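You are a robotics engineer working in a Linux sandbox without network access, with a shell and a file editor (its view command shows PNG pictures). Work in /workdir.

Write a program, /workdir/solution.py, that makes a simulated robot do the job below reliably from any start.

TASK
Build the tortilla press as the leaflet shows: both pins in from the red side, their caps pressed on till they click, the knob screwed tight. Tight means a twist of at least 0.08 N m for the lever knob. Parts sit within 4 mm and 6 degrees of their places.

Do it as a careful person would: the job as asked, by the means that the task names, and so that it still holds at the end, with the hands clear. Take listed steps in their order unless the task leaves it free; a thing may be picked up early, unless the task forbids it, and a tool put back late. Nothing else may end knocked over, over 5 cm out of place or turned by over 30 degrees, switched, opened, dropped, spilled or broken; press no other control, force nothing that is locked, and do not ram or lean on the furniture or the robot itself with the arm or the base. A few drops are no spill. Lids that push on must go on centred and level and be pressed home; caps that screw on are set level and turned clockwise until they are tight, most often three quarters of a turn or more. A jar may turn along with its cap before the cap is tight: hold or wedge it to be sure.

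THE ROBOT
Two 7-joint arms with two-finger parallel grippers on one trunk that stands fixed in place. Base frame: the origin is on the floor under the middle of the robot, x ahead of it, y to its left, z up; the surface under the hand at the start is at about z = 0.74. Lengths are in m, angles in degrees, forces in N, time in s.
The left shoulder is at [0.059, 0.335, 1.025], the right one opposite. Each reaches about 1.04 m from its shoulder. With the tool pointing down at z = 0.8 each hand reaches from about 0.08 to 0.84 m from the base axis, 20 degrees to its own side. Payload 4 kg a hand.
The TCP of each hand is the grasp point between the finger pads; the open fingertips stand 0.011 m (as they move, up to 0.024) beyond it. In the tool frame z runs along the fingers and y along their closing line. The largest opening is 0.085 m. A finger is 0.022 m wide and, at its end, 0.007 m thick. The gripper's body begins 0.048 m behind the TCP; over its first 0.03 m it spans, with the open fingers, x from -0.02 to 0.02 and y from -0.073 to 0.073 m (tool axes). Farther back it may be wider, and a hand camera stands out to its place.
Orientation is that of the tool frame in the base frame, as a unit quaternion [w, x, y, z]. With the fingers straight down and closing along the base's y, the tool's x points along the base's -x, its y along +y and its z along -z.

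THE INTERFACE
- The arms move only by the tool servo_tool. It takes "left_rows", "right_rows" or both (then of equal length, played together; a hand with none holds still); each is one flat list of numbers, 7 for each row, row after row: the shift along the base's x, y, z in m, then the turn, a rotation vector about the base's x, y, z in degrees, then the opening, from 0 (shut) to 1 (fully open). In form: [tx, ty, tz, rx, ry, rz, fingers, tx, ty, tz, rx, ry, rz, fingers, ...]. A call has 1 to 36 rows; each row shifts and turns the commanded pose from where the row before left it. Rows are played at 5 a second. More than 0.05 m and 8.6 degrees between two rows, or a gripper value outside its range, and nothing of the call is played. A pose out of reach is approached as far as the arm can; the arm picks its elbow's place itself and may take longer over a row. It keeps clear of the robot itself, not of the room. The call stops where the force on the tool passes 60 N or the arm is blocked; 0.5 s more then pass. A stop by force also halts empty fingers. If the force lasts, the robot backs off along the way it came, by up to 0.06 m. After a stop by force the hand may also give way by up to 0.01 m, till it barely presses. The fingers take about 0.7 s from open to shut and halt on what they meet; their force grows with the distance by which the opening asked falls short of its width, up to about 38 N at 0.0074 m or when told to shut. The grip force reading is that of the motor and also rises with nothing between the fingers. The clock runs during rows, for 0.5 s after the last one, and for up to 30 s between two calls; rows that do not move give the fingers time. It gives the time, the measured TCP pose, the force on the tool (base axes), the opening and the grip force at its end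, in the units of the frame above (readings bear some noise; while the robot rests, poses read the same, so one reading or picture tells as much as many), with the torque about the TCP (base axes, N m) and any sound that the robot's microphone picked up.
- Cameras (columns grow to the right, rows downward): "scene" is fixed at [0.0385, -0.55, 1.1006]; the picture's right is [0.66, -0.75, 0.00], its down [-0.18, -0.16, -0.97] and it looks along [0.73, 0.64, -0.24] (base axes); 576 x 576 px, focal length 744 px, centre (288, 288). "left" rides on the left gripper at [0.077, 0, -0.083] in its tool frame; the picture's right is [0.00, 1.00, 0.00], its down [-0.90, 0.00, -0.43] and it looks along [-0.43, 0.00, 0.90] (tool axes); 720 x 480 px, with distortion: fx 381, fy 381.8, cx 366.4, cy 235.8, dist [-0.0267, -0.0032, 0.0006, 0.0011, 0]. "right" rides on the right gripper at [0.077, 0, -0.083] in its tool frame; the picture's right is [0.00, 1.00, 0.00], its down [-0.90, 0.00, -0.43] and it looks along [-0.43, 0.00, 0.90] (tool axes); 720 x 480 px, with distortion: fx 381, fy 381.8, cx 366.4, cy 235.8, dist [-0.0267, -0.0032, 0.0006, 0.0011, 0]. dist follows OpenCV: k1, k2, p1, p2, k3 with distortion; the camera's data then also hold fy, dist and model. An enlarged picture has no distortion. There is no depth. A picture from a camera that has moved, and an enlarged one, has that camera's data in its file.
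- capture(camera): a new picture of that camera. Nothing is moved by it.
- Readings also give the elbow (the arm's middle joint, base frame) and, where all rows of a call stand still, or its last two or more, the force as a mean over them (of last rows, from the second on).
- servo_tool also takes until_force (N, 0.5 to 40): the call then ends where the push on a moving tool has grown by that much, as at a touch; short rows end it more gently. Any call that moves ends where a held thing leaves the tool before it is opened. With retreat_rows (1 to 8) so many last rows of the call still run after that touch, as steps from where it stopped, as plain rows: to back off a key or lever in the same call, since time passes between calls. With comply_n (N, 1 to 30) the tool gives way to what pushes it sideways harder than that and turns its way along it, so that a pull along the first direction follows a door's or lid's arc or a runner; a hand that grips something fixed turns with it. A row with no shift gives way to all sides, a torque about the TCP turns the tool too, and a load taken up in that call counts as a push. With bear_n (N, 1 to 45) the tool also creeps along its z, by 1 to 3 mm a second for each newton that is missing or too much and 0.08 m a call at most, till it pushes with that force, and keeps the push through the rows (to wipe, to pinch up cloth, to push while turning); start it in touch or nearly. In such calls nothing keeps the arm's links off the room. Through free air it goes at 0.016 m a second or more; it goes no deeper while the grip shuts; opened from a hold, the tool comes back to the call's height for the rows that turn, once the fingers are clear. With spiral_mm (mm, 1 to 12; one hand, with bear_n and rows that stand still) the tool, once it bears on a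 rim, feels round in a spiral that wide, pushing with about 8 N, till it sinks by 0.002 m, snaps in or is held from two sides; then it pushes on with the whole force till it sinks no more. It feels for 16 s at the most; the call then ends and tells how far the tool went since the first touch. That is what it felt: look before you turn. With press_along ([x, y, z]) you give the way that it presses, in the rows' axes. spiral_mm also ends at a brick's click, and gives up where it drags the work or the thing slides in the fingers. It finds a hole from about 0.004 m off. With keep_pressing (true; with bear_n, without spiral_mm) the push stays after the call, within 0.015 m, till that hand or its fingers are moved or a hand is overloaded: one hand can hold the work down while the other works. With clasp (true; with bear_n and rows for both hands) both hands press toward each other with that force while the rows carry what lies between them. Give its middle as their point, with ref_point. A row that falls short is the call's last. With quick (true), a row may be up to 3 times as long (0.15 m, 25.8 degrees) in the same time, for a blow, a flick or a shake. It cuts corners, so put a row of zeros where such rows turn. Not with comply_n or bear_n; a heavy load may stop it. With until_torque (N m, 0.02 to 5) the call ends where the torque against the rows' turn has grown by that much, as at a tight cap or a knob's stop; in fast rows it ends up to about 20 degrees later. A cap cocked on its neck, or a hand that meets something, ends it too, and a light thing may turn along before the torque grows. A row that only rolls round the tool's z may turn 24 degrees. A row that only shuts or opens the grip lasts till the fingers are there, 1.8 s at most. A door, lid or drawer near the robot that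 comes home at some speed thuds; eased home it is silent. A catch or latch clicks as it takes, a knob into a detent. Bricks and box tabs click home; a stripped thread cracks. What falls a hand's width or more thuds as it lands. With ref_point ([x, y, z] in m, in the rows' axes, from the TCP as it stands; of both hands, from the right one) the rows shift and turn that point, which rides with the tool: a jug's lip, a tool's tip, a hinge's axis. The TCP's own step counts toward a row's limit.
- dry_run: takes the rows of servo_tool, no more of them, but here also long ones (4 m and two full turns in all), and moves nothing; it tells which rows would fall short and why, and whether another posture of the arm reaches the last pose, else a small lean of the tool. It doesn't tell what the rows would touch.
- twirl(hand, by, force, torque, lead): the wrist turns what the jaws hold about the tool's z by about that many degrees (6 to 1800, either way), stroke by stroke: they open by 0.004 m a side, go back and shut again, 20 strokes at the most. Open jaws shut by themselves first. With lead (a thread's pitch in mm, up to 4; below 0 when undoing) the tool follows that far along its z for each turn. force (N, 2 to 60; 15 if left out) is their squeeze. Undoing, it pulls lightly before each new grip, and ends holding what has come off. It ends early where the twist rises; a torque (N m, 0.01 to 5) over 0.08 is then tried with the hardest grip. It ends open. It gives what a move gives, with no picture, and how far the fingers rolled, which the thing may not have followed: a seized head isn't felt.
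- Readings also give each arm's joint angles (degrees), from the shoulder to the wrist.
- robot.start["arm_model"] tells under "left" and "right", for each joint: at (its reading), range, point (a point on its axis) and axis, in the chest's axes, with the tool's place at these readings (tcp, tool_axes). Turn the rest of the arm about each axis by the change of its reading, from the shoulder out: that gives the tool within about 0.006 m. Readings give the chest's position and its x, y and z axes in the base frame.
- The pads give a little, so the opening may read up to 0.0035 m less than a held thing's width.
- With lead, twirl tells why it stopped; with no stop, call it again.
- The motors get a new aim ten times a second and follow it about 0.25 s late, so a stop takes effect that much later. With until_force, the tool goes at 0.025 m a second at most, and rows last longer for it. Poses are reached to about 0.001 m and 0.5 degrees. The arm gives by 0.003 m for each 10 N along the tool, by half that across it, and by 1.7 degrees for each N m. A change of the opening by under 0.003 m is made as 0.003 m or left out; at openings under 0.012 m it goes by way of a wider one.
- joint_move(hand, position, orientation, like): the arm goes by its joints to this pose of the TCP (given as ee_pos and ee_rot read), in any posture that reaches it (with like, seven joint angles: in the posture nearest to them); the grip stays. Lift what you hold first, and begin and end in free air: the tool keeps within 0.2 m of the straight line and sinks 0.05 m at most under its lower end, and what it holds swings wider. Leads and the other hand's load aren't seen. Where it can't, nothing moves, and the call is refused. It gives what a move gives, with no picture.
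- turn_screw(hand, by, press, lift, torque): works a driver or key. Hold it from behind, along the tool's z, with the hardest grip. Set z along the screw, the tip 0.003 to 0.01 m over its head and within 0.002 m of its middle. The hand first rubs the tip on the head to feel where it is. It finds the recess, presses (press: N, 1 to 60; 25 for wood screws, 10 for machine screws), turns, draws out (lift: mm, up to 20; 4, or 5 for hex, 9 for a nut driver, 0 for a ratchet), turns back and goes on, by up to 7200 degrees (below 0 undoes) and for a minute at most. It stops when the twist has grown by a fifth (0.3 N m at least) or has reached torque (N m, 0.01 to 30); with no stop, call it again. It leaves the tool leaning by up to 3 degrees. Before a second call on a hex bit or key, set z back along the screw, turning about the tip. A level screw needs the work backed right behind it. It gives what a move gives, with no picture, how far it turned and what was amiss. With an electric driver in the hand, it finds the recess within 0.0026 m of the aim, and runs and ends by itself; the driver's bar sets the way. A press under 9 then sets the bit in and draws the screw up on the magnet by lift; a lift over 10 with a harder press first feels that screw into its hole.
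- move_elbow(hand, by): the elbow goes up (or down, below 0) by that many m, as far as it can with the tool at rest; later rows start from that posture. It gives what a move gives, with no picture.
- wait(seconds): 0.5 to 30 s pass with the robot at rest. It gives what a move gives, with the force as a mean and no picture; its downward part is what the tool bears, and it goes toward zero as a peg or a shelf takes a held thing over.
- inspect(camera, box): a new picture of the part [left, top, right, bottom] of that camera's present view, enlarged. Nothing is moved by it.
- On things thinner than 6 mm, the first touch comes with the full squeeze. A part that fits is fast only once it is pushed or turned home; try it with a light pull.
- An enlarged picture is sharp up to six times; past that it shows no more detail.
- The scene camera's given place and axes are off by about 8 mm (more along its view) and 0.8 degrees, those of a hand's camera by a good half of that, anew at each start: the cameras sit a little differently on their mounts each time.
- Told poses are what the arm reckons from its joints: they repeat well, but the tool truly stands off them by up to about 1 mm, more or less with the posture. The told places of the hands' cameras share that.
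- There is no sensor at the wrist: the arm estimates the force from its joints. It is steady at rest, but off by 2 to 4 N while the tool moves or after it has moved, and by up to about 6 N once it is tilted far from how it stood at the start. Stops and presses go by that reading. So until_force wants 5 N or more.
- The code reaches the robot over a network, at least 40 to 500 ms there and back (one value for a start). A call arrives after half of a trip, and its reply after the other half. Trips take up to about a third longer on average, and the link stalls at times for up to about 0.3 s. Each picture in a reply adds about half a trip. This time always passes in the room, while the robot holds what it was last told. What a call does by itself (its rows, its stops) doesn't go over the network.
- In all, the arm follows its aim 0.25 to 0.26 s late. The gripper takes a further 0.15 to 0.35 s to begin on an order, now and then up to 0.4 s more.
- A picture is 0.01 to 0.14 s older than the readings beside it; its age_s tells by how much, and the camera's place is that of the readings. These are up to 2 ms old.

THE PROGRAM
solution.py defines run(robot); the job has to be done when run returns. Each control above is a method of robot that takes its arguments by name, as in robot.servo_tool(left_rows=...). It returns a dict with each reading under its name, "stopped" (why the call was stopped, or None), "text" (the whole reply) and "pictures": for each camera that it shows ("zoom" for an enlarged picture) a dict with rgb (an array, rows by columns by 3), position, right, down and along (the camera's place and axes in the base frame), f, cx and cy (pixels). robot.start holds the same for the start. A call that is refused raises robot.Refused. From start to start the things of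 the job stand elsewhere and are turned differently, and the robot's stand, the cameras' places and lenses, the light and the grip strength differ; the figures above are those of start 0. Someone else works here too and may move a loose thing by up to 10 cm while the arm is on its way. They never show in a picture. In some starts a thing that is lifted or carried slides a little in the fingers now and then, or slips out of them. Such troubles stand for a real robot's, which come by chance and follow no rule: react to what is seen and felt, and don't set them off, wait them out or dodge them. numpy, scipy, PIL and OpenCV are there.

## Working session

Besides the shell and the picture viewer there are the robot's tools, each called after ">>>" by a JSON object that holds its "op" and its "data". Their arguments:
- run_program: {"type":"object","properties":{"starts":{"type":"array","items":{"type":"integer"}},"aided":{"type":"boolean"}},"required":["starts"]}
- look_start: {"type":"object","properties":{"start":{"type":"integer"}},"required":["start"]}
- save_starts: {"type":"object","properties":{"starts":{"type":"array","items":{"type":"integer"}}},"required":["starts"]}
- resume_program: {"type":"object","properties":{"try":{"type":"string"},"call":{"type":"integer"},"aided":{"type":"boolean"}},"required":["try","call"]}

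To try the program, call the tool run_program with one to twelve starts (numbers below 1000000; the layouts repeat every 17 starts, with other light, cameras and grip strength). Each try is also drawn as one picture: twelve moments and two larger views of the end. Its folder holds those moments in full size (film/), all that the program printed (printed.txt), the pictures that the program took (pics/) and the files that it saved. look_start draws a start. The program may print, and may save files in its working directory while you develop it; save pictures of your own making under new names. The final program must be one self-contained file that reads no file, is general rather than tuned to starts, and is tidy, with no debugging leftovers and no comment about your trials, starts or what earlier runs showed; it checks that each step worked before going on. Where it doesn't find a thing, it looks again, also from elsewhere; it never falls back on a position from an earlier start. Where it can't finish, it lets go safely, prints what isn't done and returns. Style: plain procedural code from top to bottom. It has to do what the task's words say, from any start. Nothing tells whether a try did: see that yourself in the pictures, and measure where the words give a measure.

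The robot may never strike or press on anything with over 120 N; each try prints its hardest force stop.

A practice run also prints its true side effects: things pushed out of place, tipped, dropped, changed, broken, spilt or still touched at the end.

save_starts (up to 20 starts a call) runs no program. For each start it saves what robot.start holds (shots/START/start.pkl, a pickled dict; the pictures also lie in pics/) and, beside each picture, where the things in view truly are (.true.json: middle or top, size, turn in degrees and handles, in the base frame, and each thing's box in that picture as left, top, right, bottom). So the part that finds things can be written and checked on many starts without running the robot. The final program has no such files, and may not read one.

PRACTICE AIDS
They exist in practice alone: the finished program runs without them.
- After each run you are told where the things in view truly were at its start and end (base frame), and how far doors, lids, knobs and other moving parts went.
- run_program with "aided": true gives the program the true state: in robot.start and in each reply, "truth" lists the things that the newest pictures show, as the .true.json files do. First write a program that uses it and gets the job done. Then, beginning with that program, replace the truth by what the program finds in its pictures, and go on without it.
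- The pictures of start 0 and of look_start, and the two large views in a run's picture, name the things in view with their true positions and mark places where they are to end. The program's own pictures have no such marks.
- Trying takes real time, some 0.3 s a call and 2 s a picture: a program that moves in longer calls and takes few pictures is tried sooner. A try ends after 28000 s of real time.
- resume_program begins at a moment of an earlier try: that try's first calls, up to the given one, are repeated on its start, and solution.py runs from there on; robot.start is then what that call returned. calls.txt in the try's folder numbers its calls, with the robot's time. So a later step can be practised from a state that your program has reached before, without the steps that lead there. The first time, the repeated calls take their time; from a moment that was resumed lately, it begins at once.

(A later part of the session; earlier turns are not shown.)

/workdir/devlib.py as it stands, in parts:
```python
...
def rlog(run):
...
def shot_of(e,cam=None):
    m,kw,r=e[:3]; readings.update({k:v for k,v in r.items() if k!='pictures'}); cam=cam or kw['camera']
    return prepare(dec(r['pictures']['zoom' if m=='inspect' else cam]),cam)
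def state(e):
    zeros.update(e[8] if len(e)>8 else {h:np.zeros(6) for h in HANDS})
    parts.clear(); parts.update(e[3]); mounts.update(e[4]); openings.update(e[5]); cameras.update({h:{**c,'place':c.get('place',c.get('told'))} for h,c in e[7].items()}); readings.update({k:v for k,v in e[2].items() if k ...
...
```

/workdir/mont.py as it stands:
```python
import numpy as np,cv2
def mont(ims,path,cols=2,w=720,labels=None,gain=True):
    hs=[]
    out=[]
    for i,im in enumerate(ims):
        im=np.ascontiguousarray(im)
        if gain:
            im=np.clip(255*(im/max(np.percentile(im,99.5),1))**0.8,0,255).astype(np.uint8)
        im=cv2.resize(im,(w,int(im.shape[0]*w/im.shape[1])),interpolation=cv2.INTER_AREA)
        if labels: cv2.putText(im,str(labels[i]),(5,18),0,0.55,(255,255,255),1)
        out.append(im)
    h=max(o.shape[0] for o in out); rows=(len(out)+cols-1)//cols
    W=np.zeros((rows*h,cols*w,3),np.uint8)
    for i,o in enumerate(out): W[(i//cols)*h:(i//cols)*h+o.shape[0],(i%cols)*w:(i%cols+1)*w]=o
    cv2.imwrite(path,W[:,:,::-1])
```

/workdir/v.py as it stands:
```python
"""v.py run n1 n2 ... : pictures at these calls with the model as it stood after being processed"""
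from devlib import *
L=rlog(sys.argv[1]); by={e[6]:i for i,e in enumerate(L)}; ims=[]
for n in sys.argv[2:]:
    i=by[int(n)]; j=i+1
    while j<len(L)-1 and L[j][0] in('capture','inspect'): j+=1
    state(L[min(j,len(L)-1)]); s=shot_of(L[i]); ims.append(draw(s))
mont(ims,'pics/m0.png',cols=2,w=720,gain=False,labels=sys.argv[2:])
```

>>> {"op": "run_program", "data": {"starts": [55,56,57,58,59,60,61,62,63,64,65,66]}}

```text
start 55: the program ran to its end; ended at 824 s after 259 calls; force stops 0; side effects: none; picture: runs/049_start55/film.png
truly, at the start (base frame, m): press base middle [0.71, 0.07, 0.761], turned -90.0 degrees; short press post middle [0.78, -0.13, 0.785], turned -90.0 degrees; short press post middle [0.725, -0.13, 0.785], turned -90.0 degrees; tall press post middle [0.78, -0.21, 0.8], turned -90.0 degrees; tall press post middle [0.725, -0.21, 0.8], turned -90.0 degrees; press plate middle [0.725, 0.326, 0.772], turned -90.0 degrees; press lever middle [0.59, 0.282, 0.766], turned -90.0 degrees; hinge pin middle [0.61, -0.121, 0.77], turned -90.0 degrees; hinge pin middle [0.61, -0.176, 0.77], turned -90.0 degrees; pin cap middle [0.649, -0.241, 0.768], turned -90.0 degrees; pin cap middle [0.584, -0.241, 0.768], turned -90.0 degrees; lever knob middle [0.58, -0.045, 0.766], turned -90.0 degrees; press kit board middle [0.68, 0.07, 0.744], turned -90.0 degrees; parts holder middle [0.68, -0.18, 0.76], turned -90.0 degrees
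truly, at the end (base frame, m): press base middle [0.71, 0.07, 0.761], turned -90.0 degrees; short press post middle [0.731, 0.168, 0.789], turned -90.0 degrees; short press post middle [0.689, 0.168, 0.789], turned -90.0 degrees; tall press post middle [0.833, -0.228, 0.761], turned -120.0 degrees; tall press post middle [0.725, -0.21, 0.8], turned -90.0 degrees; press plate middle [0.725, 0.327, 0.772], turned -90.0 degrees; press lever middle [0.59, 0.282, 0.766], turned -90.0 degrees; hinge pin middle [0.611, -0.121, 0.77], turned -90.0 degrees; hinge pin middle [0.611, -0.176, 0.77], turned -90.0 degrees; pin cap middle [0.649, -0.241, 0.768], turned -90.0 degrees; pin cap middle [0.584, -0.241, 0.768], turned -90.0 degrees; lever knob middle [0.58, -0.045, 0.766], turned -90.0 degrees; press kit board middle [0.68, 0.07, 0.744], turned -90.0 degrees; parts holder middle [0.68, -0.18, 0.76], turned -90.0 degrees; press leaflet middle [0.947, 0.172, 0.873], turned -95.0 degrees
              ^^^^^^^^^^^^^^^^^^^^^^^^^^
RuntimeError: the tall post 1 is not found again

start 56: the program ran to its end; ended at 1637 s after 688 calls; force stops 0; side effects: none; picture: runs/049_start56/film.png
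truly, at the start (base frame, m): press base middle [0.712, 0.034, 0.761], turned -90.0 degrees; short press post middle [0.782, -0.166, 0.785], turned -90.0 degrees; short press post middle [0.727, -0.166, 0.785], turned -90.0 degrees; tall press post middle [0.782, -0.246, 0.8], turned -90.0 degrees; tall press post middle [0.727, -0.246, 0.8], turned -90.0 degrees; press plate middle [0.727, 0.291, 0.772], turned -90.0 degrees; press lever middle [0.592, 0.246, 0.766], turned -90.0 degrees; hinge pin middle [0.613, -0.157, 0.77], turned -90.0 degrees; hinge pin middle [0.613, -0.212, 0.77], turned -90.0 degrees; pin cap middle [0.651, -0.277, 0.768], turned -90.0 degrees; pin cap middle [0.586, -0.277, 0.768], turned -90.0 degrees; lever knob middle [0.582, -0.081, 0.766], turned -90.0 degrees; press kit board middle [0.682, 0.034, 0.744], turned -90.0 degrees; parts holder middle [0.682, -0.216, 0.76], turned -90.0 degrees
truly, at the end (base frame, m): press base middle [0.712, 0.034, 0.761], turned -90.0 degrees; short press post middle [0.732, 0.132, 0.789], turned -90.0 degrees; short press post middle [0.691, 0.132, 0.789], turned -90.0 degrees; tall press post middle [0.733, -0.064, 0.804], turned -90.0 degrees; tall press post middle [0.691, -0.064, 0.804], turned 90.0 degrees; press plate middle [0.712, 0.055, 0.798], turned -90.0 degrees; press lever middle [0.713, 0.05, 0.84], turned -90.0 degrees; hinge pin middle [0.712, 0.131, 0.807], turned -90.0 degrees; hinge pin middle [0.711, -0.064, 0.833], turned -90.0 degrees; pin cap middle [0.751, -0.064, 0.833], turned -90.0 degrees; pin cap middle [0.752, 0.131, 0.807], turned -90.0 degrees; lever knob middle [0.713, 0.165, 0.864], turned -90.0 degrees

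start 57: the program ran to its end; ended at 1640 s after 734 calls; force stops 0; side effects: none; picture: runs/049_start57/film.png
truly, at the start (base frame, m): press base middle [0.71, 0.07, 0.761], turned -90.0 degrees; short press post middle [0.78, -0.13, 0.785], turned -90.0 degrees; short press post middle [0.725, -0.13, 0.785], turned -90.0 degrees; tall press post middle [0.78, -0.21, 0.8], turned -90.0 degrees; tall press post middle [0.725, -0.21, 0.8], turned -90.0 degrees; press plate middle [0.725, 0.326, 0.772], turned -90.0 degrees; press lever middle [0.59, 0.282, 0.766], turned -90.0 degrees; hinge pin middle [0.61, -0.121, 0.77], turned -90.0 degrees; hinge pin middle [0.61, -0.176, 0.77], turned -90.0 degrees; pin cap middle [0.649, -0.241, 0.768], turned -90.0 degrees; pin cap middle [0.584, -0.241, 0.768], turned -90.0 degrees; lever knob middle [0.58, -0.045, 0.766], turned -90.0 degrees; parts holder middle [0.68, -0.18, 0.76], turned -90.0 degrees; press kit board middle [0.68, 0.07, 0.744], turned -90.0 degrees
truly, at the end (base frame, m): press base middle [0.71, 0.07, 0.761], turned -90.0 degrees; short press post middle [0.731, 0.168, 0.789], turned -90.0 degrees; short press post middle [0.689, 0.168, 0.789], turned -90.0 degrees; tall press post middle [0.731, -0.028, 0.804], turned -90.0 degrees; tall press post middle [0.689, -0.028, 0.804], turned -91.0 degrees; press plate middle [0.711, 0.091, 0.798], turned -90.0 degrees; press lever middle [0.711, 0.087, 0.84], turned -90.0 degrees; hinge pin middle [0.71, 0.168, 0.807], turned -91.0 degrees; hinge pin middle [0.71, -0.028, 0.833], turned -90.0 degrees; pin cap middle [0.75, -0.028, 0.833], turned 90.0 degrees; pin cap middle [0.75, 0.167, 0.807], turned 89.0 degrees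; lever knob middle [0.711, 0.202, 0.864], turned -90.0 degrees

start 58: the program ran to its end; ended at 1756 s after 791 calls; force stops 0; side effects: none; picture: runs/049_start58/film.png
truly, at the start (base frame, m): press base middle [0.71, 0.07, 0.761], turned -90.0 degrees; short press post middle [0.78, -0.13, 0.785], turned -90.0 degrees; short press post middle [0.725, -0.13, 0.785], turned -90.0 degrees; tall press post middle [0.78, -0.21, 0.8], turned -90.0 degrees; tall press post middle [0.725, -0.21, 0.8], turned -90.0 degrees; press plate middle [0.725, 0.326, 0.772], turned -90.0 degrees; press lever middle [0.59, 0.282, 0.766], turned -90.0 degrees; hinge pin middle [0.61, -0.121, 0.77], turned -90.0 degrees; hinge pin middle [0.61, -0.176, 0.77], turned -90.0 degrees; pin cap middle [0.649, -0.241, 0.768], turned -90.0 degrees; pin cap middle [0.584, -0.241, 0.768], turned -90.0 degrees; lever knob middle [0.58, -0.045, 0.766], turned -90.0 degrees; press kit board middle [0.68, 0.07, 0.744], turned -90.0 degrees; parts holder middle [0.68, -0.18, 0.76], turned -90.0 degrees
truly, at the end (base frame, m): press base middle [0.71, 0.07, 0.761], turned -90.0 degrees; short press post middle [0.731, 0.168, 0.789], turned -90.0 degrees; short press post middle [0.689, 0.168, 0.789], turned -90.0 degrees; tall press post middle [0.731, -0.028, 0.804], turned -90.0 degrees; tall press post middle [0.689, -0.028, 0.804], turned -90.0 degrees; press plate middle [0.711, 0.091, 0.798], turned -90.0 degrees; press lever middle [0.711, 0.087, 0.84], turned -90.0 degrees; hinge pin middle [0.71, 0.168, 0.807], turned -91.0 degrees; hinge pin middle [0.71, -0.028, 0.833], turned -90.0 degrees; pin cap middle [0.75, -0.028, 0.833], turned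 -89.0 degrees; pin cap middle [0.75, 0.167, 0.807], turned -91.0 degrees; lever knob middle [0.712, 0.202, 0.864], turned -117.0 degrees
truly, parts that move: teal mailer right front ear turns from 90 (shut) to 0 (open) degrees: -0 at the start, -0 to -0 on the way, -0 at the end

start 59: the program ran to its end; ended at 1762 s after 746 calls; force stops 0; side effects: none; picture: runs/049_start59/film.png
truly, at the start (base frame, m): press base middle [0.711, 0.047, 0.761], turned -90.0 degrees; short press post middle [0.781, -0.153, 0.785], turned -90.0 degrees; short press post middle [0.726, -0.153, 0.785], turned -90.0 degrees; tall press post middle [0.782, -0.233, 0.8], turned -90.0 degrees; tall press post middle [0.727, -0.233, 0.8], turned -90.0 degrees; press plate middle [0.726, 0.304, 0.772], turned -90.0 degrees; press lever middle [0.591, 0.259, 0.766], turned -90.0 degrees; hinge pin middle [0.612, -0.144, 0.77], turned -90.0 degrees; hinge pin middle [0.612, -0.199, 0.77], turned -90.0 degrees; pin cap middle [0.651, -0.264, 0.768], turned -90.0 degrees; pin cap middle [0.586, -0.264, 0.768], turned -90.0 degrees; lever knob middle [0.581, -0.068, 0.766], turned -90.0 degrees; parts holder middle [0.682, -0.203, 0.76], turned -90.0 degrees; press kit board middle [0.681, 0.047, 0.744], turned -90.0 degrees
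truly, at the end (base frame, m): press base middle [0.711, 0.047, 0.761], turned -90.0 degrees; short press post middle [0.732, 0.146, 0.789], turned -89.0 degrees; short press post middle [0.69, 0.146, 0.789], turned -90.0 degrees; tall press post middle [0.733, -0.051, 0.804], turned -90.0 degrees; tall press post middle [0.69, -0.051, 0.804], turned -90.0 degrees; press plate middle [0.711, 0.069, 0.798], turned -90.0 degrees; press lever middle [0.711, 0.064, 0.84], turned -90.0 degrees; hinge pin middle [0.71, 0.145, 0.807], turned -90.0 degrees; hinge pin middle [0.711, -0.051, 0.833], turned -90.0 degrees; pin cap middle [0.751, -0.051, 0.833], turned -90.0 degrees; pin cap middle [0.75, 0.145, 0.807], turned 90.0 degrees; lever knob middle [0.711, 0.178, 0.864], turned 179.0 degrees

start 60: the program ran to its end; ended at 1824 s after 829 calls; force stops 0; side effects: none; picture: runs/049_start60/film.png
truly, at the start (base frame, m): press base middle [0.71, 0.07, 0.761], turned -90.0 degrees; short press post middle [0.78, -0.13, 0.785], turned -90.0 degrees; short press post middle [0.725, -0.13, 0.785], turned -90.0 degrees; tall press post middle [0.78, -0.21, 0.8], turned -90.0 degrees; tall press post middle [0.725, -0.21, 0.8], turned -90.0 degrees; press plate middle [0.725, 0.326, 0.772], turned -90.0 degrees; press lever middle [0.59, 0.282, 0.766], turned -90.0 degrees; hinge pin middle [0.61, -0.121, 0.77], turned -90.0 degrees; hinge pin middle [0.61, -0.176, 0.77], turned -90.0 degrees; pin cap middle [0.649, -0.241, 0.768], turned -90.0 degrees; pin cap middle [0.584, -0.241, 0.768], turned -90.0 degrees; lever knob middle [0.58, -0.045, 0.766], turned -90.0 degrees; press kit board middle [0.68, 0.07, 0.744], turned -90.0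 degrees; parts holder middle [0.68, -0.18, 0.76], turned -90.0 degrees
truly, at the end (base frame, m): press base middle [0.71, 0.07, 0.761], turned -90.0 degrees; short press post middle [0.731, 0.168, 0.789], turned -90.0 degrees; short press post middle [0.689, 0.168, 0.789], turned -90.0 degrees; tall press post middle [0.731, -0.028, 0.804], turned -90.0 degrees; tall press post middle [0.689, -0.028, 0.804], turned -90.0 degrees; press plate middle [0.711, 0.092, 0.798], turned -90.0 degrees; press lever middle [0.711, 0.086, 0.84], turned -90.0 degrees; hinge pin middle [0.709, 0.168, 0.807], turned -90.0 degrees; hinge pin middle [0.71, -0.028, 0.833], turned -90.0 degrees; pin cap middle [0.75, -0.028, 0.833], turned 90.0 degrees; pin cap middle [0.749, 0.168, 0.807], turned 89.0 degrees; lever knob middle [0.711, 0.201, 0.864], turned -109.0 degrees

start 61: the program ran to its end; ended at 1563 s after 642 calls; force stops 0; side effects: none; picture: runs/049_start61/film.png
truly, at the start (base frame, m): press base middle [0.713, 0.054, 0.761], turned -91.0 degrees; short press post middle [0.781, -0.147, 0.785], turned -91.0 degrees; short press post middle [0.726, -0.146, 0.785], turned -91.0 degrees; tall press post middle [0.78, -0.227, 0.8], turned -91.0 degrees; tall press post middle [0.725, -0.226, 0.8], turned -91.0 degrees; press plate middle [0.73, 0.31, 0.772], turned -91.0 degrees; press lever middle [0.595, 0.267, 0.766], turned -91.0 degrees; hinge pin middle [0.612, -0.136, 0.77], turned -91.0 degrees; hinge pin middle [0.611, -0.191, 0.77], turned -91.0 degrees; pin cap middle [0.649, -0.256, 0.768], turned -91.0 degrees; pin cap middle [0.584, -0.256, 0.768], turned -91.0 degrees; lever knob middle [0.582, -0.06, 0.766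], turned -91.0 degrees; parts holder middle [0.681, -0.196, 0.76], turned -91.0 degrees; press kit board middle [0.683, 0.054, 0.744], turned -91.0 degrees
truly, at the end (base frame, m): press base middle [0.713, 0.054, 0.761], turned -91.0 degrees; short press post middle [0.735, 0.151, 0.789], turned -91.0 degrees; short press post middle [0.693, 0.152, 0.789], turned -91.0 degrees; tall press post middle [0.733, -0.045, 0.804], turned -91.0 degrees; tall press post middle [0.691, -0.044, 0.804], turned -91.0 degrees; press plate middle [0.713, 0.075, 0.798], turned -91.0 degrees; press lever middle [0.715, 0.071, 0.84], turned -91.0 degrees; hinge pin middle [0.713, 0.151, 0.807], turned -91.0 degrees; hinge pin middle [0.712, -0.044, 0.833], turned -90.0 degrees; pin cap middle [0.752, -0.045, 0.833], turned 90.0 degrees; pin cap middle [0.753, 0.151, 0.807], turned -91.0 degrees; lever knob middle [0.716, 0.185, 0.864], turned -104.0 degrees

start 62: the program ran to its end; ended at 1492 s after 644 calls; force stops 0; side effects: none; picture: runs/049_start62/film.png
truly, at the start (base frame, m): press base middle [0.71, 0.07, 0.761], turned -90.0 degrees; short press post middle [0.78, -0.13, 0.785], turned -90.0 degrees; short press post middle [0.725, -0.13, 0.785], turned -90.0 degrees; tall press post middle [0.78, -0.21, 0.8], turned -90.0 degrees; tall press post middle [0.725, -0.21, 0.8], turned -90.0 degrees; press plate middle [0.725, 0.326, 0.772], turned -90.0 degrees; press lever middle [0.59, 0.282, 0.766], turned -90.0 degrees; hinge pin middle [0.61, -0.121, 0.77], turned -90.0 degrees; hinge pin middle [0.61, -0.176, 0.77], turned -90.0 degrees; pin cap middle [0.649, -0.241, 0.768], turned -90.0 degrees; pin cap middle [0.584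, -0.241, 0.768], turned -90.0 degrees; lever knob middle [0.58, -0.045, 0.766], turned -90.0 degrees; parts holder middle [0.68, -0.18, 0.76], turned -90.0 degrees; press kit board middle [0.68, 0.07, 0.744], turned -90.0 degrees
truly, at the end (base frame, m): press base middle [0.71, 0.07, 0.761], turned -90.0 degrees; short press post middle [0.731, 0.168, 0.789], turned -90.0 degrees; short press post middle [0.689, 0.168, 0.789], turned -90.0 degrees; tall press post middle [0.731, -0.028, 0.804], turned -90.0 degrees; tall press post middle [0.689, -0.028, 0.804], turned -90.0 degrees; press plate middle [0.71, 0.091, 0.798], turned -90.0 degrees; press lever middle [0.71, 0.087, 0.84], turned -90.0 degrees; hinge pin middle [0.709, 0.168, 0.807], turned 90.0 degrees; hinge pin middle [0.71, -0.028, 0.833], turned -90.0 degrees; pin cap middle [0.75, -0.028, 0.833], turned -90.0 degrees; pin cap middle [0.749, 0.167, 0.807], turned -90.0 degrees; lever knob middle [0.71, 0.201, 0.864], turned -90.0 degrees

start 63: the program ran to its end; ended at 1699 s after 722 calls; force stops 0; side effects: none; picture: runs/049_start63/film.png
truly, at the start (base frame, m): press base middle [0.71, 0.07, 0.761], turned -90.0 degrees; short press post middle [0.78, -0.13, 0.785], turned -90.0 degrees; short press post middle [0.725, -0.13, 0.785], turned -90.0 degrees; tall press post middle [0.78, -0.21, 0.8], turned -90.0 degrees; tall press post middle [0.725, -0.21, 0.8], turned -90.0 degrees; press plate middle [0.725, 0.326, 0.772], turned -90.0 degrees; press lever middle [0.59, 0.282, 0.766], turned -90.0 degrees; hinge pin middle [0.61, -0.121, 0.77], turned -90.0 degrees; hinge pin middle [0.61, -0.176, 0.77], turned -90.0 degrees; pin cap middle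 [0.649, -0.241, 0.768], turned -90.0 degrees; pin cap middle [0.584, -0.241, 0.768], turned -90.0 degrees; lever knob middle [0.58, -0.045, 0.766], turned -90.0 degrees; parts holder middle [0.68, -0.18, 0.76], turned -90.0 degrees; press kit board middle [0.68, 0.07, 0.744], turned -90.0 degrees
truly, at the end (base frame, m): press base middle [0.71, 0.07, 0.761], turned -90.0 degrees; short press post middle [0.731, 0.168, 0.789], turned -90.0 degrees; short press post middle [0.689, 0.168, 0.789], turned -91.0 degrees; tall press post middle [0.731, -0.028, 0.804], turned -90.0 degrees; tall press post middle [0.689, -0.028, 0.804], turned -90.0 degrees; press plate middle [0.71, 0.091, 0.798], turned -90.0 degrees; press lever middle [0.711, 0.086, 0.84], turned -90.0 degrees; hinge pin middle [0.709, 0.168, 0.807], turned -91.0 degrees; hinge pin middle [0.71, -0.028, 0.833], turned -90.0 degrees; pin cap middle [0.75, -0.028, 0.833], turned -90.0 degrees; pin cap middle [0.749, 0.167, 0.807], turned -91.0 degrees; lever knob middle [0.711, 0.201, 0.864], turned -87.0 degrees

start 64: the program ran to its end; ended at 1770 s after 715 calls; force stops 0; side effects: tp knob on the floor; picture: runs/049_start64/film.png
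truly, at the start (base frame, m): press base middle [0.71, 0.07, 0.761], turned -90.0 degrees; short press post middle [0.78, -0.13, 0.785], turned -90.0 degrees; short press post middle [0.725, -0.13, 0.785], turned -90.0 degrees; tall press post middle [0.78, -0.21, 0.8], turned -90.0 degrees; tall press post middle [0.725, -0.21, 0.8], turned -90.0 degrees; press plate middle [0.725, 0.326, 0.772], turned -90.0 degrees; press lever middle [0.59, 0.282, 0.766], turned -90.0 degrees; hinge pin middle [0.61, -0.121, 0.77], turned -90.0 degrees; hinge pin middle [0.61, -0.176, 0.77], turned -90.0 degrees; pin cap middle [0.649, -0.241, 0.768], turned -90.0 degrees; pin cap middle [0.584, -0.241, 0.768], turned -90.0 degrees; lever knob middle [0.58, -0.045, 0.766], turned -90.0 degrees; parts holder middle [0.68, -0.18, 0.76], turned -90.0 degrees; press kit board middle [0.68, 0.07, 0.744], turned -90.0 degrees
truly, at the end (base frame, m): press base middle [0.714, 0.068, 0.761], turned -88.0 degrees; short press post middle [0.731, 0.167, 0.789], turned -88.0 degrees; short press post middle [0.69, 0.166, 0.789], turned -88.0 degrees; tall press post middle [0.739, -0.029, 0.804], turned -89.0 degrees; tall press post middle [0.697, -0.03, 0.804], turned -88.0 degrees; press plate middle [0.714, 0.09, 0.798], turned -88.0 degrees; press lever middle [0.718, 0.085, 0.84], turned -90.0 degrees; hinge pin middle [0.71, 0.167, 0.807], turned -89.0 degrees; hinge pin middle [0.718, -0.03, 0.833], turned -88.0 degrees; pin cap middle [0.758, -0.029, 0.833], turned 92.0 degrees; pin cap middle [0.75, 0.168, 0.807], turned 91.0 degrees; lever knob middle [0.158, 0.261, 0.018], turned 74.0 degrees; press kit board middle [0.68, 0.07, 0.744], turned -90.0 degrees; press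 leaflet middle [0.959, 0.145, 0.873], turned -82.0 degrees; parts holder middle [0.68, -0.18, 0.76], turned -90.0 degrees
                     ^^^^^^^^^^^^^^^^^^^^^^^^^^
RuntimeError: the knob is not found again

start 65: the program ran to its end; ended at 1740 s after 677 calls; force stops 0; side effects: none; picture: runs/049_start65/film.png
truly, at the start (base frame, m): press base middle [0.71, 0.07, 0.761], turned -90.0 degrees; short press post middle [0.78, -0.13, 0.785], turned -90.0 degrees; short press post middle [0.725, -0.13, 0.785], turned -90.0 degrees; tall press post middle [0.78, -0.21, 0.8], turned -90.0 degrees; tall press post middle [0.725, -0.21, 0.8], turned -90.0 degrees; press plate middle [0.725, 0.326, 0.772], turned -90.0 degrees; press lever middle [0.59, 0.282, 0.766], turned -90.0 degrees; hinge pin middle [0.61, -0.121, 0.77], turned -90.0 degrees; hinge pin middle [0.61, -0.176, 0.77], turned -90.0 degrees; pin cap middle [0.649, -0.241, 0.768], turned -90.0 degrees; pin cap middle [0.584, -0.241, 0.768], turned -90.0 degrees; lever knob middle [0.58, -0.045, 0.766], turned -90.0 degrees; parts holder middle [0.68, -0.18, 0.76], turned -90.0 degrees; press kit board middle [0.68, 0.07, 0.744], turned -90.0 degrees
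truly, at the end (base frame, m): press base middle [0.71, 0.07, 0.761], turned -90.0 degrees; short press post middle [0.731, 0.168, 0.789], turned -90.0 degrees; short press post middle [0.689, 0.168, 0.789], turned -90.0 degrees; tall press post middle [0.731, -0.028, 0.804], turned -90.0 degrees; tall press post middle [0.689, -0.028, 0.804], turned -90.0 degrees; press plate middle [0.711, 0.091, 0.798], turned -90.0 degrees; press lever middle [0.711, 0.087, 0.84], turned -90.0 degrees; hinge pin middle [0.71, 0.168, 0.807], turned -91.0 degrees; hinge pin middle [0.71, -0.029, 0.833], turned -90.0 degrees; pin cap middle [0.75, -0.029, 0.833], turned 90.0 degrees; pin cap middle [0.75, 0.167, 0.807], turned -91.0 degrees; lever knob middle [0.711, 0.201, 0.864], turned 43.0 degrees

start 66: the program ran to its end; ended at 1761 s after 754 calls; force stops 0; side effects: none; picture: runs/049_start66/film.png
truly, at the start (base frame, m): press base middle [0.71, 0.07, 0.761], turned -90.0 degrees; short press post middle [0.78, -0.13, 0.785], turned -90.0 degrees; short press post middle [0.725, -0.13, 0.785], turned -90.0 degrees; tall press post middle [0.78, -0.21, 0.8], turned -90.0 degrees; tall press post middle [0.725, -0.21, 0.8], turned -90.0 degrees; press plate middle [0.725, 0.326, 0.772], turned -90.0 degrees; press lever middle [0.59, 0.282, 0.766], turned -90.0 degrees; hinge pin middle [0.61, -0.121, 0.77], turned -90.0 degrees; hinge pin middle [0.61, -0.176, 0.77], turned -90.0 degrees; pin cap middle [0.649, -0.241, 0.768], turned -90.0 degrees; pin cap middle [0.584, -0.241, 0.768], turned -90.0 degrees; lever knob middle [0.58, -0.045, 0.766], turned -90.0 degrees; parts holder middle [0.68, -0.18, 0.76], turned -90.0 degrees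; press kit board middle [0.68, 0.07, 0.744], turned -90.0 degrees
truly, at the end (base frame, m): press base middle [0.71, 0.07, 0.761], turned -90.0 degrees; short press post middle [0.731, 0.168, 0.789], turned -90.0 degrees; short press post middle [0.689, 0.168, 0.789], turned -90.0 degrees; tall press post middle [0.731, -0.028, 0.804], turned -89.0 degrees; tall press post middle [0.689, -0.028, 0.804], turned -90.0 degrees; press plate middle [0.711, 0.091, 0.798], turned -90.0 degrees; press lever middle [0.71, 0.086, 0.84], turned -90.0 degrees; hinge pin middle [0.71, 0.168, 0.807], turned -90.0 degrees; hinge pin middle [0.573, -0.174, 0.796], turned -106.0 degrees; pin cap middle [0.649, -0.241, 0.768], turned -90.0 degrees; pin cap middle [0.75, 0.167, 0.807], turned -90.0 degrees; lever knob middle [0.58, -0.045, 0.766], turned -90.0 degrees; press kit board middle [0.68, 0.07, 0.744], turned -90.0 degrees; press leaflet middle [0.942, 0.11, 0.873], turned -94.0 degrees; parts holder middle [0.68, -0.181, 0.76], turned -90.0 degrees
                    ^^^^^^^^^^^^^^^^^^^^^^^^^^
RuntimeError: the pin 2 is not found again
```

```bash
cd /workdir && for d in runs/049_*; do echo $d inj $(grep -c INJECT $d/dev.txt) slip $(grep -c "as the .* slipped" $d/dev.txt) all $(grep -c "^!!" $d/dev.txt) drag $(grep -c " drag " $d/dev.txt) $(grep "== end" $d/dev.txt); done; for s in 55 64 66; do d=runs/049_start$s; echo "--- $d"; n=$(grep -n "== mount" $d/dev.txt | tail -1 | cut -d: -f1); tail -n +$n $d/dev.txt | grep -n "^!!\|INJECT\|== end\|confirm\| plan \|== mount\|drag" | cut -c1-170 | head -20; done
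```

```text
runs/049_start55 inj 1 slip 1 all 1 drag 0 == end 258 cpu 689
runs/049_start56 inj 3 slip 3 all 4 drag 0 == end 680 cpu 187
runs/049_start57 inj 3 slip 4 all 4 drag 0 == end 731 cpu 209
runs/049_start58 inj 4 slip 4 all 6 drag 0 == end 786 cpu 214
runs/049_start59 inj 5 slip 5 all 5 drag 0 == end 739 cpu 120
runs/049_start60 inj 5 slip 5 all 6 drag 0 == end 824 cpu 168
runs/049_start61 inj 4 slip 4 all 4 drag 0 == end 638 cpu 92
runs/049_start62 inj 3 slip 3 all 3 drag 0 == end 641 cpu 114
runs/049_start63 inj 4 slip 4 all 4 drag 0 == end 717 cpu 162
runs/049_start64 inj 4 slip 4 all 5 drag 0 == end 710 cpu 479
runs/049_start65 inj 1 slip 3 all 3 drag 0 == end 675 cpu 167
runs/049_start66 inj 1 slip 3 all 4 drag 0 == end 750 cpu 456
--- runs/049_start55
1:== mount tall post 1 after call 84
2:    plan tall post 1 right 32 pick [776.1, -210.1, 842.3] z [ 0.42 -0.   -0.91] to PLACE z [ 0.42  0.   -0.91]
17:  INJECTED DROP
19:!! Starting afresh, as the tall post 1 slipped out of the right hand.
105:    confirm tall post 1 False at [850.3, -14.3, 774.9, -1.4, 123.1, 119.1] zaxis [ 0.1   0.99 -0.03]
199:    confirm tall post 1 False at [733.9, -224.7, 789.4, 68.2, 72.6, 65.9] zaxis [ 1.    0.   -0.04]
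232:    confirm tall post 1 False at [866.0, 51.9, 763.8, 88.0, 18.7, -27.7] zaxis [-0.1  -1.    0.02]
293:    confirm tall post 1 False at [866.2, 51.9, 763.8, 87.7, 18.5, -27.9] zaxis [-0.1  -0.99  0.03]
346:    confirm tall post 1 False at [866.0, 51.5, 761.6, 87.4, 18.8, -28.1] zaxis [-0.1  -0.99  0.03]
419:== end 258 cpu 689
--- runs/049_start64
1:== mount knob after call 594
2:    plan knob left 31 pick [580.9, -45.0, 779.1] z [ 0. -0. -1.] to PLACE z [-0.  0. -1.]
15:  INJECTED DROP
17:!! Starting afresh, as the knob slipped out of the left hand.
121:    confirm knob False at [737.2, 219.2, 834.3, 34.4, 99.8, -81.7] zaxis [ 0.28 -0.96 -0.06]
347:== end 710 cpu 479
--- runs/049_start66
1:== mount pin 2 after call 493
2:    plan pin 2 right 20 pick [557.9, -176.8, 787.1] z [ 0.43 -0.   -0.9 ] to PLACE z [ 0.42 -0.   -0.91]
20:!! Starting afresh, as the pin 2 slipped out of the right hand.
73:    confirm pin 2 False at [575.7, -167.5, 757.3, -38.3, 96.1, 67.9] zaxis [ 0.38  0.92 -0.09]
105:    confirm pin 2 False at [623.9, 39.8, 792.6, 67.7, 86.3, -70.4] zaxis [ 0.04 -0.99 -0.17]
134:    confirm pin 2 False at [578.2, -180.4, 760.9, 42.3, 58.7, -18.8] zaxis [ 0.65 -0.69  0.31]
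164:    confirm pin 2 False at [577.2, -183.6, 756.9, 66.4, 69.0, -30.1] zaxis [ 0.44 -0.89 -0.07]
195:    confirm pin 2 False at [571.2, -182.8, 756.8, 84.3, 81.3, -84.3] zaxis [-0.29 -0.94 -0.19]
253:    confirm pin 2 False at [578.2, -168.5, 756.5, -79.8, 59.1, 18.6] zaxis [ 0.4   0.9  -0.15]
284:    confirm pin 2 False at [578.2, -169.0, 755.5, -42.3, 100.0, 59.0] zaxis [ 0.42  0.89 -0.2 ]
346:    confirm pin 2 False at [572.7, -182.6, 753.6, 93.0, 35.5, -49.6] zaxis [-0.21 -0.97 -0.09]
401:    confirm pin 2 False at [746.8, 86.5, 804.0, -67.5, 81.8, 75.7] zaxis [-0.02  1.   -0.09]
434:    confirm pin 2 False at [754.7, 64.9, 808.5, -68.6, 36.9, 97.5] zaxis [-0.43  0.81  0.39]
571:== end 750 cpu 456
```

```bash
cd /workdir && for s in 55 66; do d=runs/049_start$s; n=$(grep -n "INJECT" $d/dev.txt | tail -1 | cut -d: -f1); tail -n +$n $d/dev.txt | grep "capture\|settle tall\|settle pin\|hunt\|inspect\|confirm" | cut -c1-110 | head -32; echo; done
```

```text
  [101] capture right
  [105] capture right
  [112] capture left
    settle tall post 1 0.3 at [782.7, -212.8, 768.9, -3.3, -0.1, -1.3]
    settle tall post 1 0.47 at [841.0, -14.0, 755.5, 0.7, 0.9, -12.5]
    hunt tall post 1 60 0 0 cpu 32
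    hunt tall post 1 60 14 3 cpu 41
    settle tall post 1 0.42 at [715.2, -120.2, 782.3, 78.2, -2.0, 1.7]
    hunt tall post 1 60 28 2 cpu 50
    settle tall post 1 0.37 at [724.3, -114.6, 781.7, 19.7, 18.8, -88.7]
    hunt tall post 1 180 0 8 cpu 69
    settle tall post 1 0.54 at [860.8, 52.3, 758.2, 71.6, 62.7, -74.1]
    hunt tall post 1 60 42 7 cpu 79
    settle tall post 1 0.41 at [716.9, -179.2, 785.8, -45.2, -0.3, -0.7]
    hunt tall post 1 180 14 8 cpu 99
    settle tall post 1 0.39 at [816.0, -25.2, 766.4, -18.7, 117.2, 117.1]
    hunt tall post 1 180 28 3 cpu 118
    settle tall post 1 0.3 at [814.9, -37.2, 764.3, -15.5, 111.0, 118.0]
  [117] capture right
  [121] capture right
  [128] capture left
    settle tall post 1 0.25 at [734.1, -25.7, 776.3, 3.1, -5.8, 1.5]
    settle tall post 1 0.63 at [841.7, -13.9, 755.3, 1.1, 3.6, -2.9]
  [133] inspect right
  [137] inspect right
  [144] inspect left
    settle tall post 1 0.4 at [840.7, -12.0, 756.8, 3.8, 3.9, -4.4]
    hunt tall post 1 18 0 8 cpu 127
    settle tall post 1 0.59 at [852.4, -16.6, 762.8, -1.8, 121.0, 121.6]
    settle tall post 1 0.57 at [857.7, 45.2, 765.1, 13.8, 124.4, -128.1]
    hunt tall post 1 18 14 8 cpu 137
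    settle tall post 1 0.59 at [857.4, 45.1, 766.4, 14.1, 123.8, -128.8]

  [327] capture right
  [331] capture right
  [335] capture right
  [339] inspect right
  [343] inspect right
  [347] inspect right
    hunt cap 1 18 0 6 cpu 72
    confirm cap 1 True at [757.0, -199.6, 781.1, 109.6, 142.8, -0.0] zaxis [-0. -0. -1.]
  [351] inspect right
  [354] capture right
  [360] capture right
  [367] capture right
  [374] inspect right
  [377] capture right
  [385] capture left
  [386] inspect right
  [387] inspect left
  [389] inspect right
  [390] inspect left
  [421] inspect right
  [422] inspect left
  [429] inspect left
  [433] capture left
  [440] capture right
  [444] capture left
  [447] capture left
  [458] inspect left
  [462] capture left
  [469] capture right
  [473] capture left
  [476] capture left
  [481] capture right
```

```bash
cd /workdir && d=runs/049_start66; n=$(grep -n "pin 2 slipped" $d/dev.txt | tail -1 | cut -d: -f1); sed -n "$((n-6)),$((n+53))p" $d/dev.txt | grep -v "^  \[[0-9]*\] [0-9]*s . \[[0-9. ,-]*\] F.* q" | cut -c1-110 | grep "capture\|settle\|inspect\|^  \[.*w[012]"; python v.py 049_start55 101 105 112 && cp pics/m0.png pics/m1.png
```

```text
(no output)
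```

View /workdir/pics/m1.png

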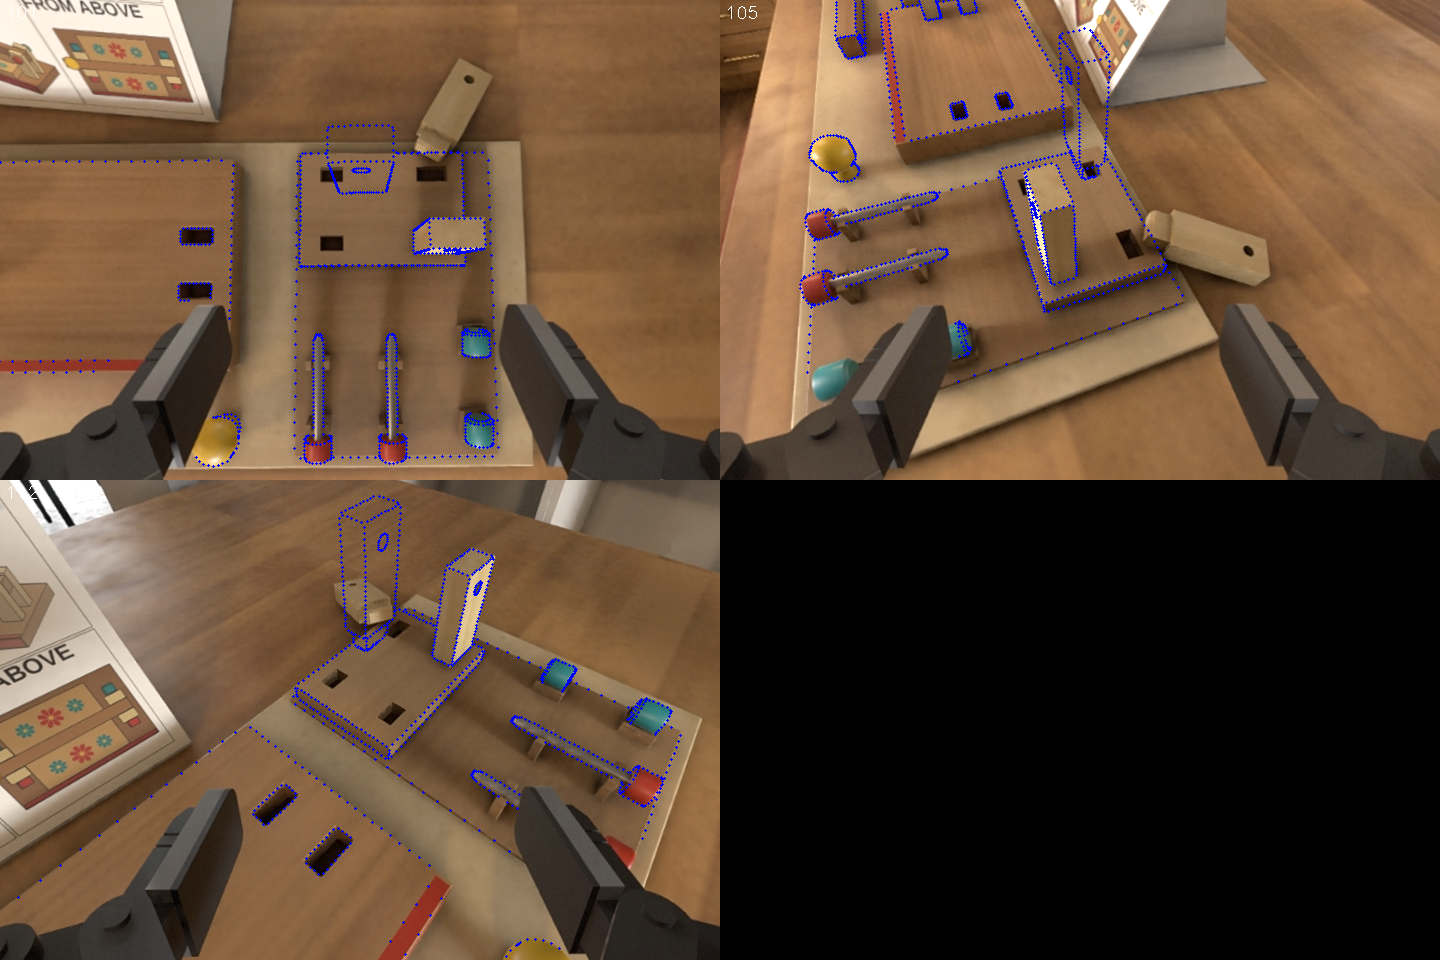

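```bash
cd /workdir && d=runs/049_start66; n=$(grep -n "pin 2 slipped" $d/dev.txt | tail -1 | cut -d: -f1); grep -n "slipped" $d/dev.txt | cut -c1-100;  n=$(grep -n "^!!.*pin 2 slipped" $d/dev.txt | tail -1 | cut -d: -f1); sed -n "$((n-6)),$((n+53))p" $d/dev.txt | grep -v " q\[" | cut -c1-110 | grep "capture\|settle\|inspect\|w0.0\|w2" | head -24
```

```text
354:!! Starting afresh, as the pin 1 slipped out of the left hand.
532:!! Starting afresh, as the cap 1 slipped out of the right hand.
795:!! Starting afresh, as the pin 2 slipped out of the right hand.
1308:    raise Moved(f'the {name} slipped out of the {hand} hand')
1309:<run_path>.Moved: the pin 2 slipped out of the right hand
    settle holder 0.78 at [680.7, -181.4, 747.7, 0.0, -0.0, -0.1]
    settle holder 0.8 at [680.8, -181.4, 747.7, 0.0, -0.0, -0.1]
    settle pin 2 0.73 at [580.3, -176.4, 769.0, 0.2, 90.2, -0.3]
  [505] 918s r [559.5, -138.0, 880.7] F[0.8, -2.0, -0.9] w0.0
  [510] capture right
  [514] capture right
  [521] capture left
    settle base 0.92 at [710.9, 69.3, 774.0, -0.0, 0.0, -0.2]
    settle holder 0.91 at [680.7, -181.3, 747.8, -0.0, 0.1, -0.0]
    settle knob 0.82 at [580.4, -44.3, 748.0, -0.0, 0.0, -0.1]
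    settle pin 2 0.33 at [581.0, -177.0, 768.3, -0.4, 92.2, 0.3]
    settle pin 2 0.36 at [638.7, -45.7, 780.9, 10.0, 87.5, -10.3]
    settle pin 2 0.51 at [574.3, -168.1, 758.4, -68.2, 73.1, 59.6]
  [526] inspect right
  [530] inspect right
  [537] inspect left
    settle pin 2 0.35 at [575.2, -168.0, 758.3, -68.1, 74.1, 58.6]
    settle pin 2 0.45 at [576.0, -168.0, 758.4, -35.6, 97.4, 70.6]
    settle pin 2 0.44 at [576.1, -168.0, 758.1, -35.5, 97.0, 70.8]
    settle pin 2 0.47 at [576.2, -168.1, 758.1, -35.9, 98.1, 70.2]
    settle pin 2 0.43 at [576.1, -168.1, 758.0, -35.7, 97.6, 70.5]
    settle pin 2 0.46 at [576.2, -168.1, 758.1, -35.9, 98.3, 70.1]
    settle pin 2 0.44 at [576.1, -168.1, 758.0, -35.7, 97.5, 70.5]
    settle pin 2 0.44 at [575.7, -167.5, 757.3, -38.3, 96.1, 67.9]
```

```bash
cd /workdir && python - <<'EOF'
from devlib import *
L=rlog('049_start66'); by={e[6]:i for i,e in enumerate(L)}; ims=[]
for n in (526,530,537,510):
    state(L[by[n]]); ims.append(shot_of(L[by[n]])['rgb'])
mont(ims,'pics/m1.png',cols=2,w=600)
EOF
d=runs/049_start64; n=$(grep -n "INJECT" $d/dev.txt | tail -1 | cut -d: -f1); sed -n "$((n-4)),$((n+3))p" $d/dev.txt | cut -c1-140
```

```text
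  [601] capture left
    settle knob 0.95 at [581.9, -45.7, 747.9, -0.0, -0.0, 0.0]
  [602] 1300s l [582.3, -44.9, 778.4] F[0.3, -1.4, 1.8] w30.7
  [603] 1301s l [582.7, -44.9, 802.7] F[0.6, 0.1, -0.5] w30.7
  INJECTED DROP
  [604] 1307s l [641.2, 59.5, 909.3] F[-0.1, 0.8, 1.9] w0.0
!! Starting afresh, as the knob slipped out of the left hand.
  [605] 1308s l [641.0, 59.8, 940.3] F[1.5, 0.8, 0.0] w0.0
```

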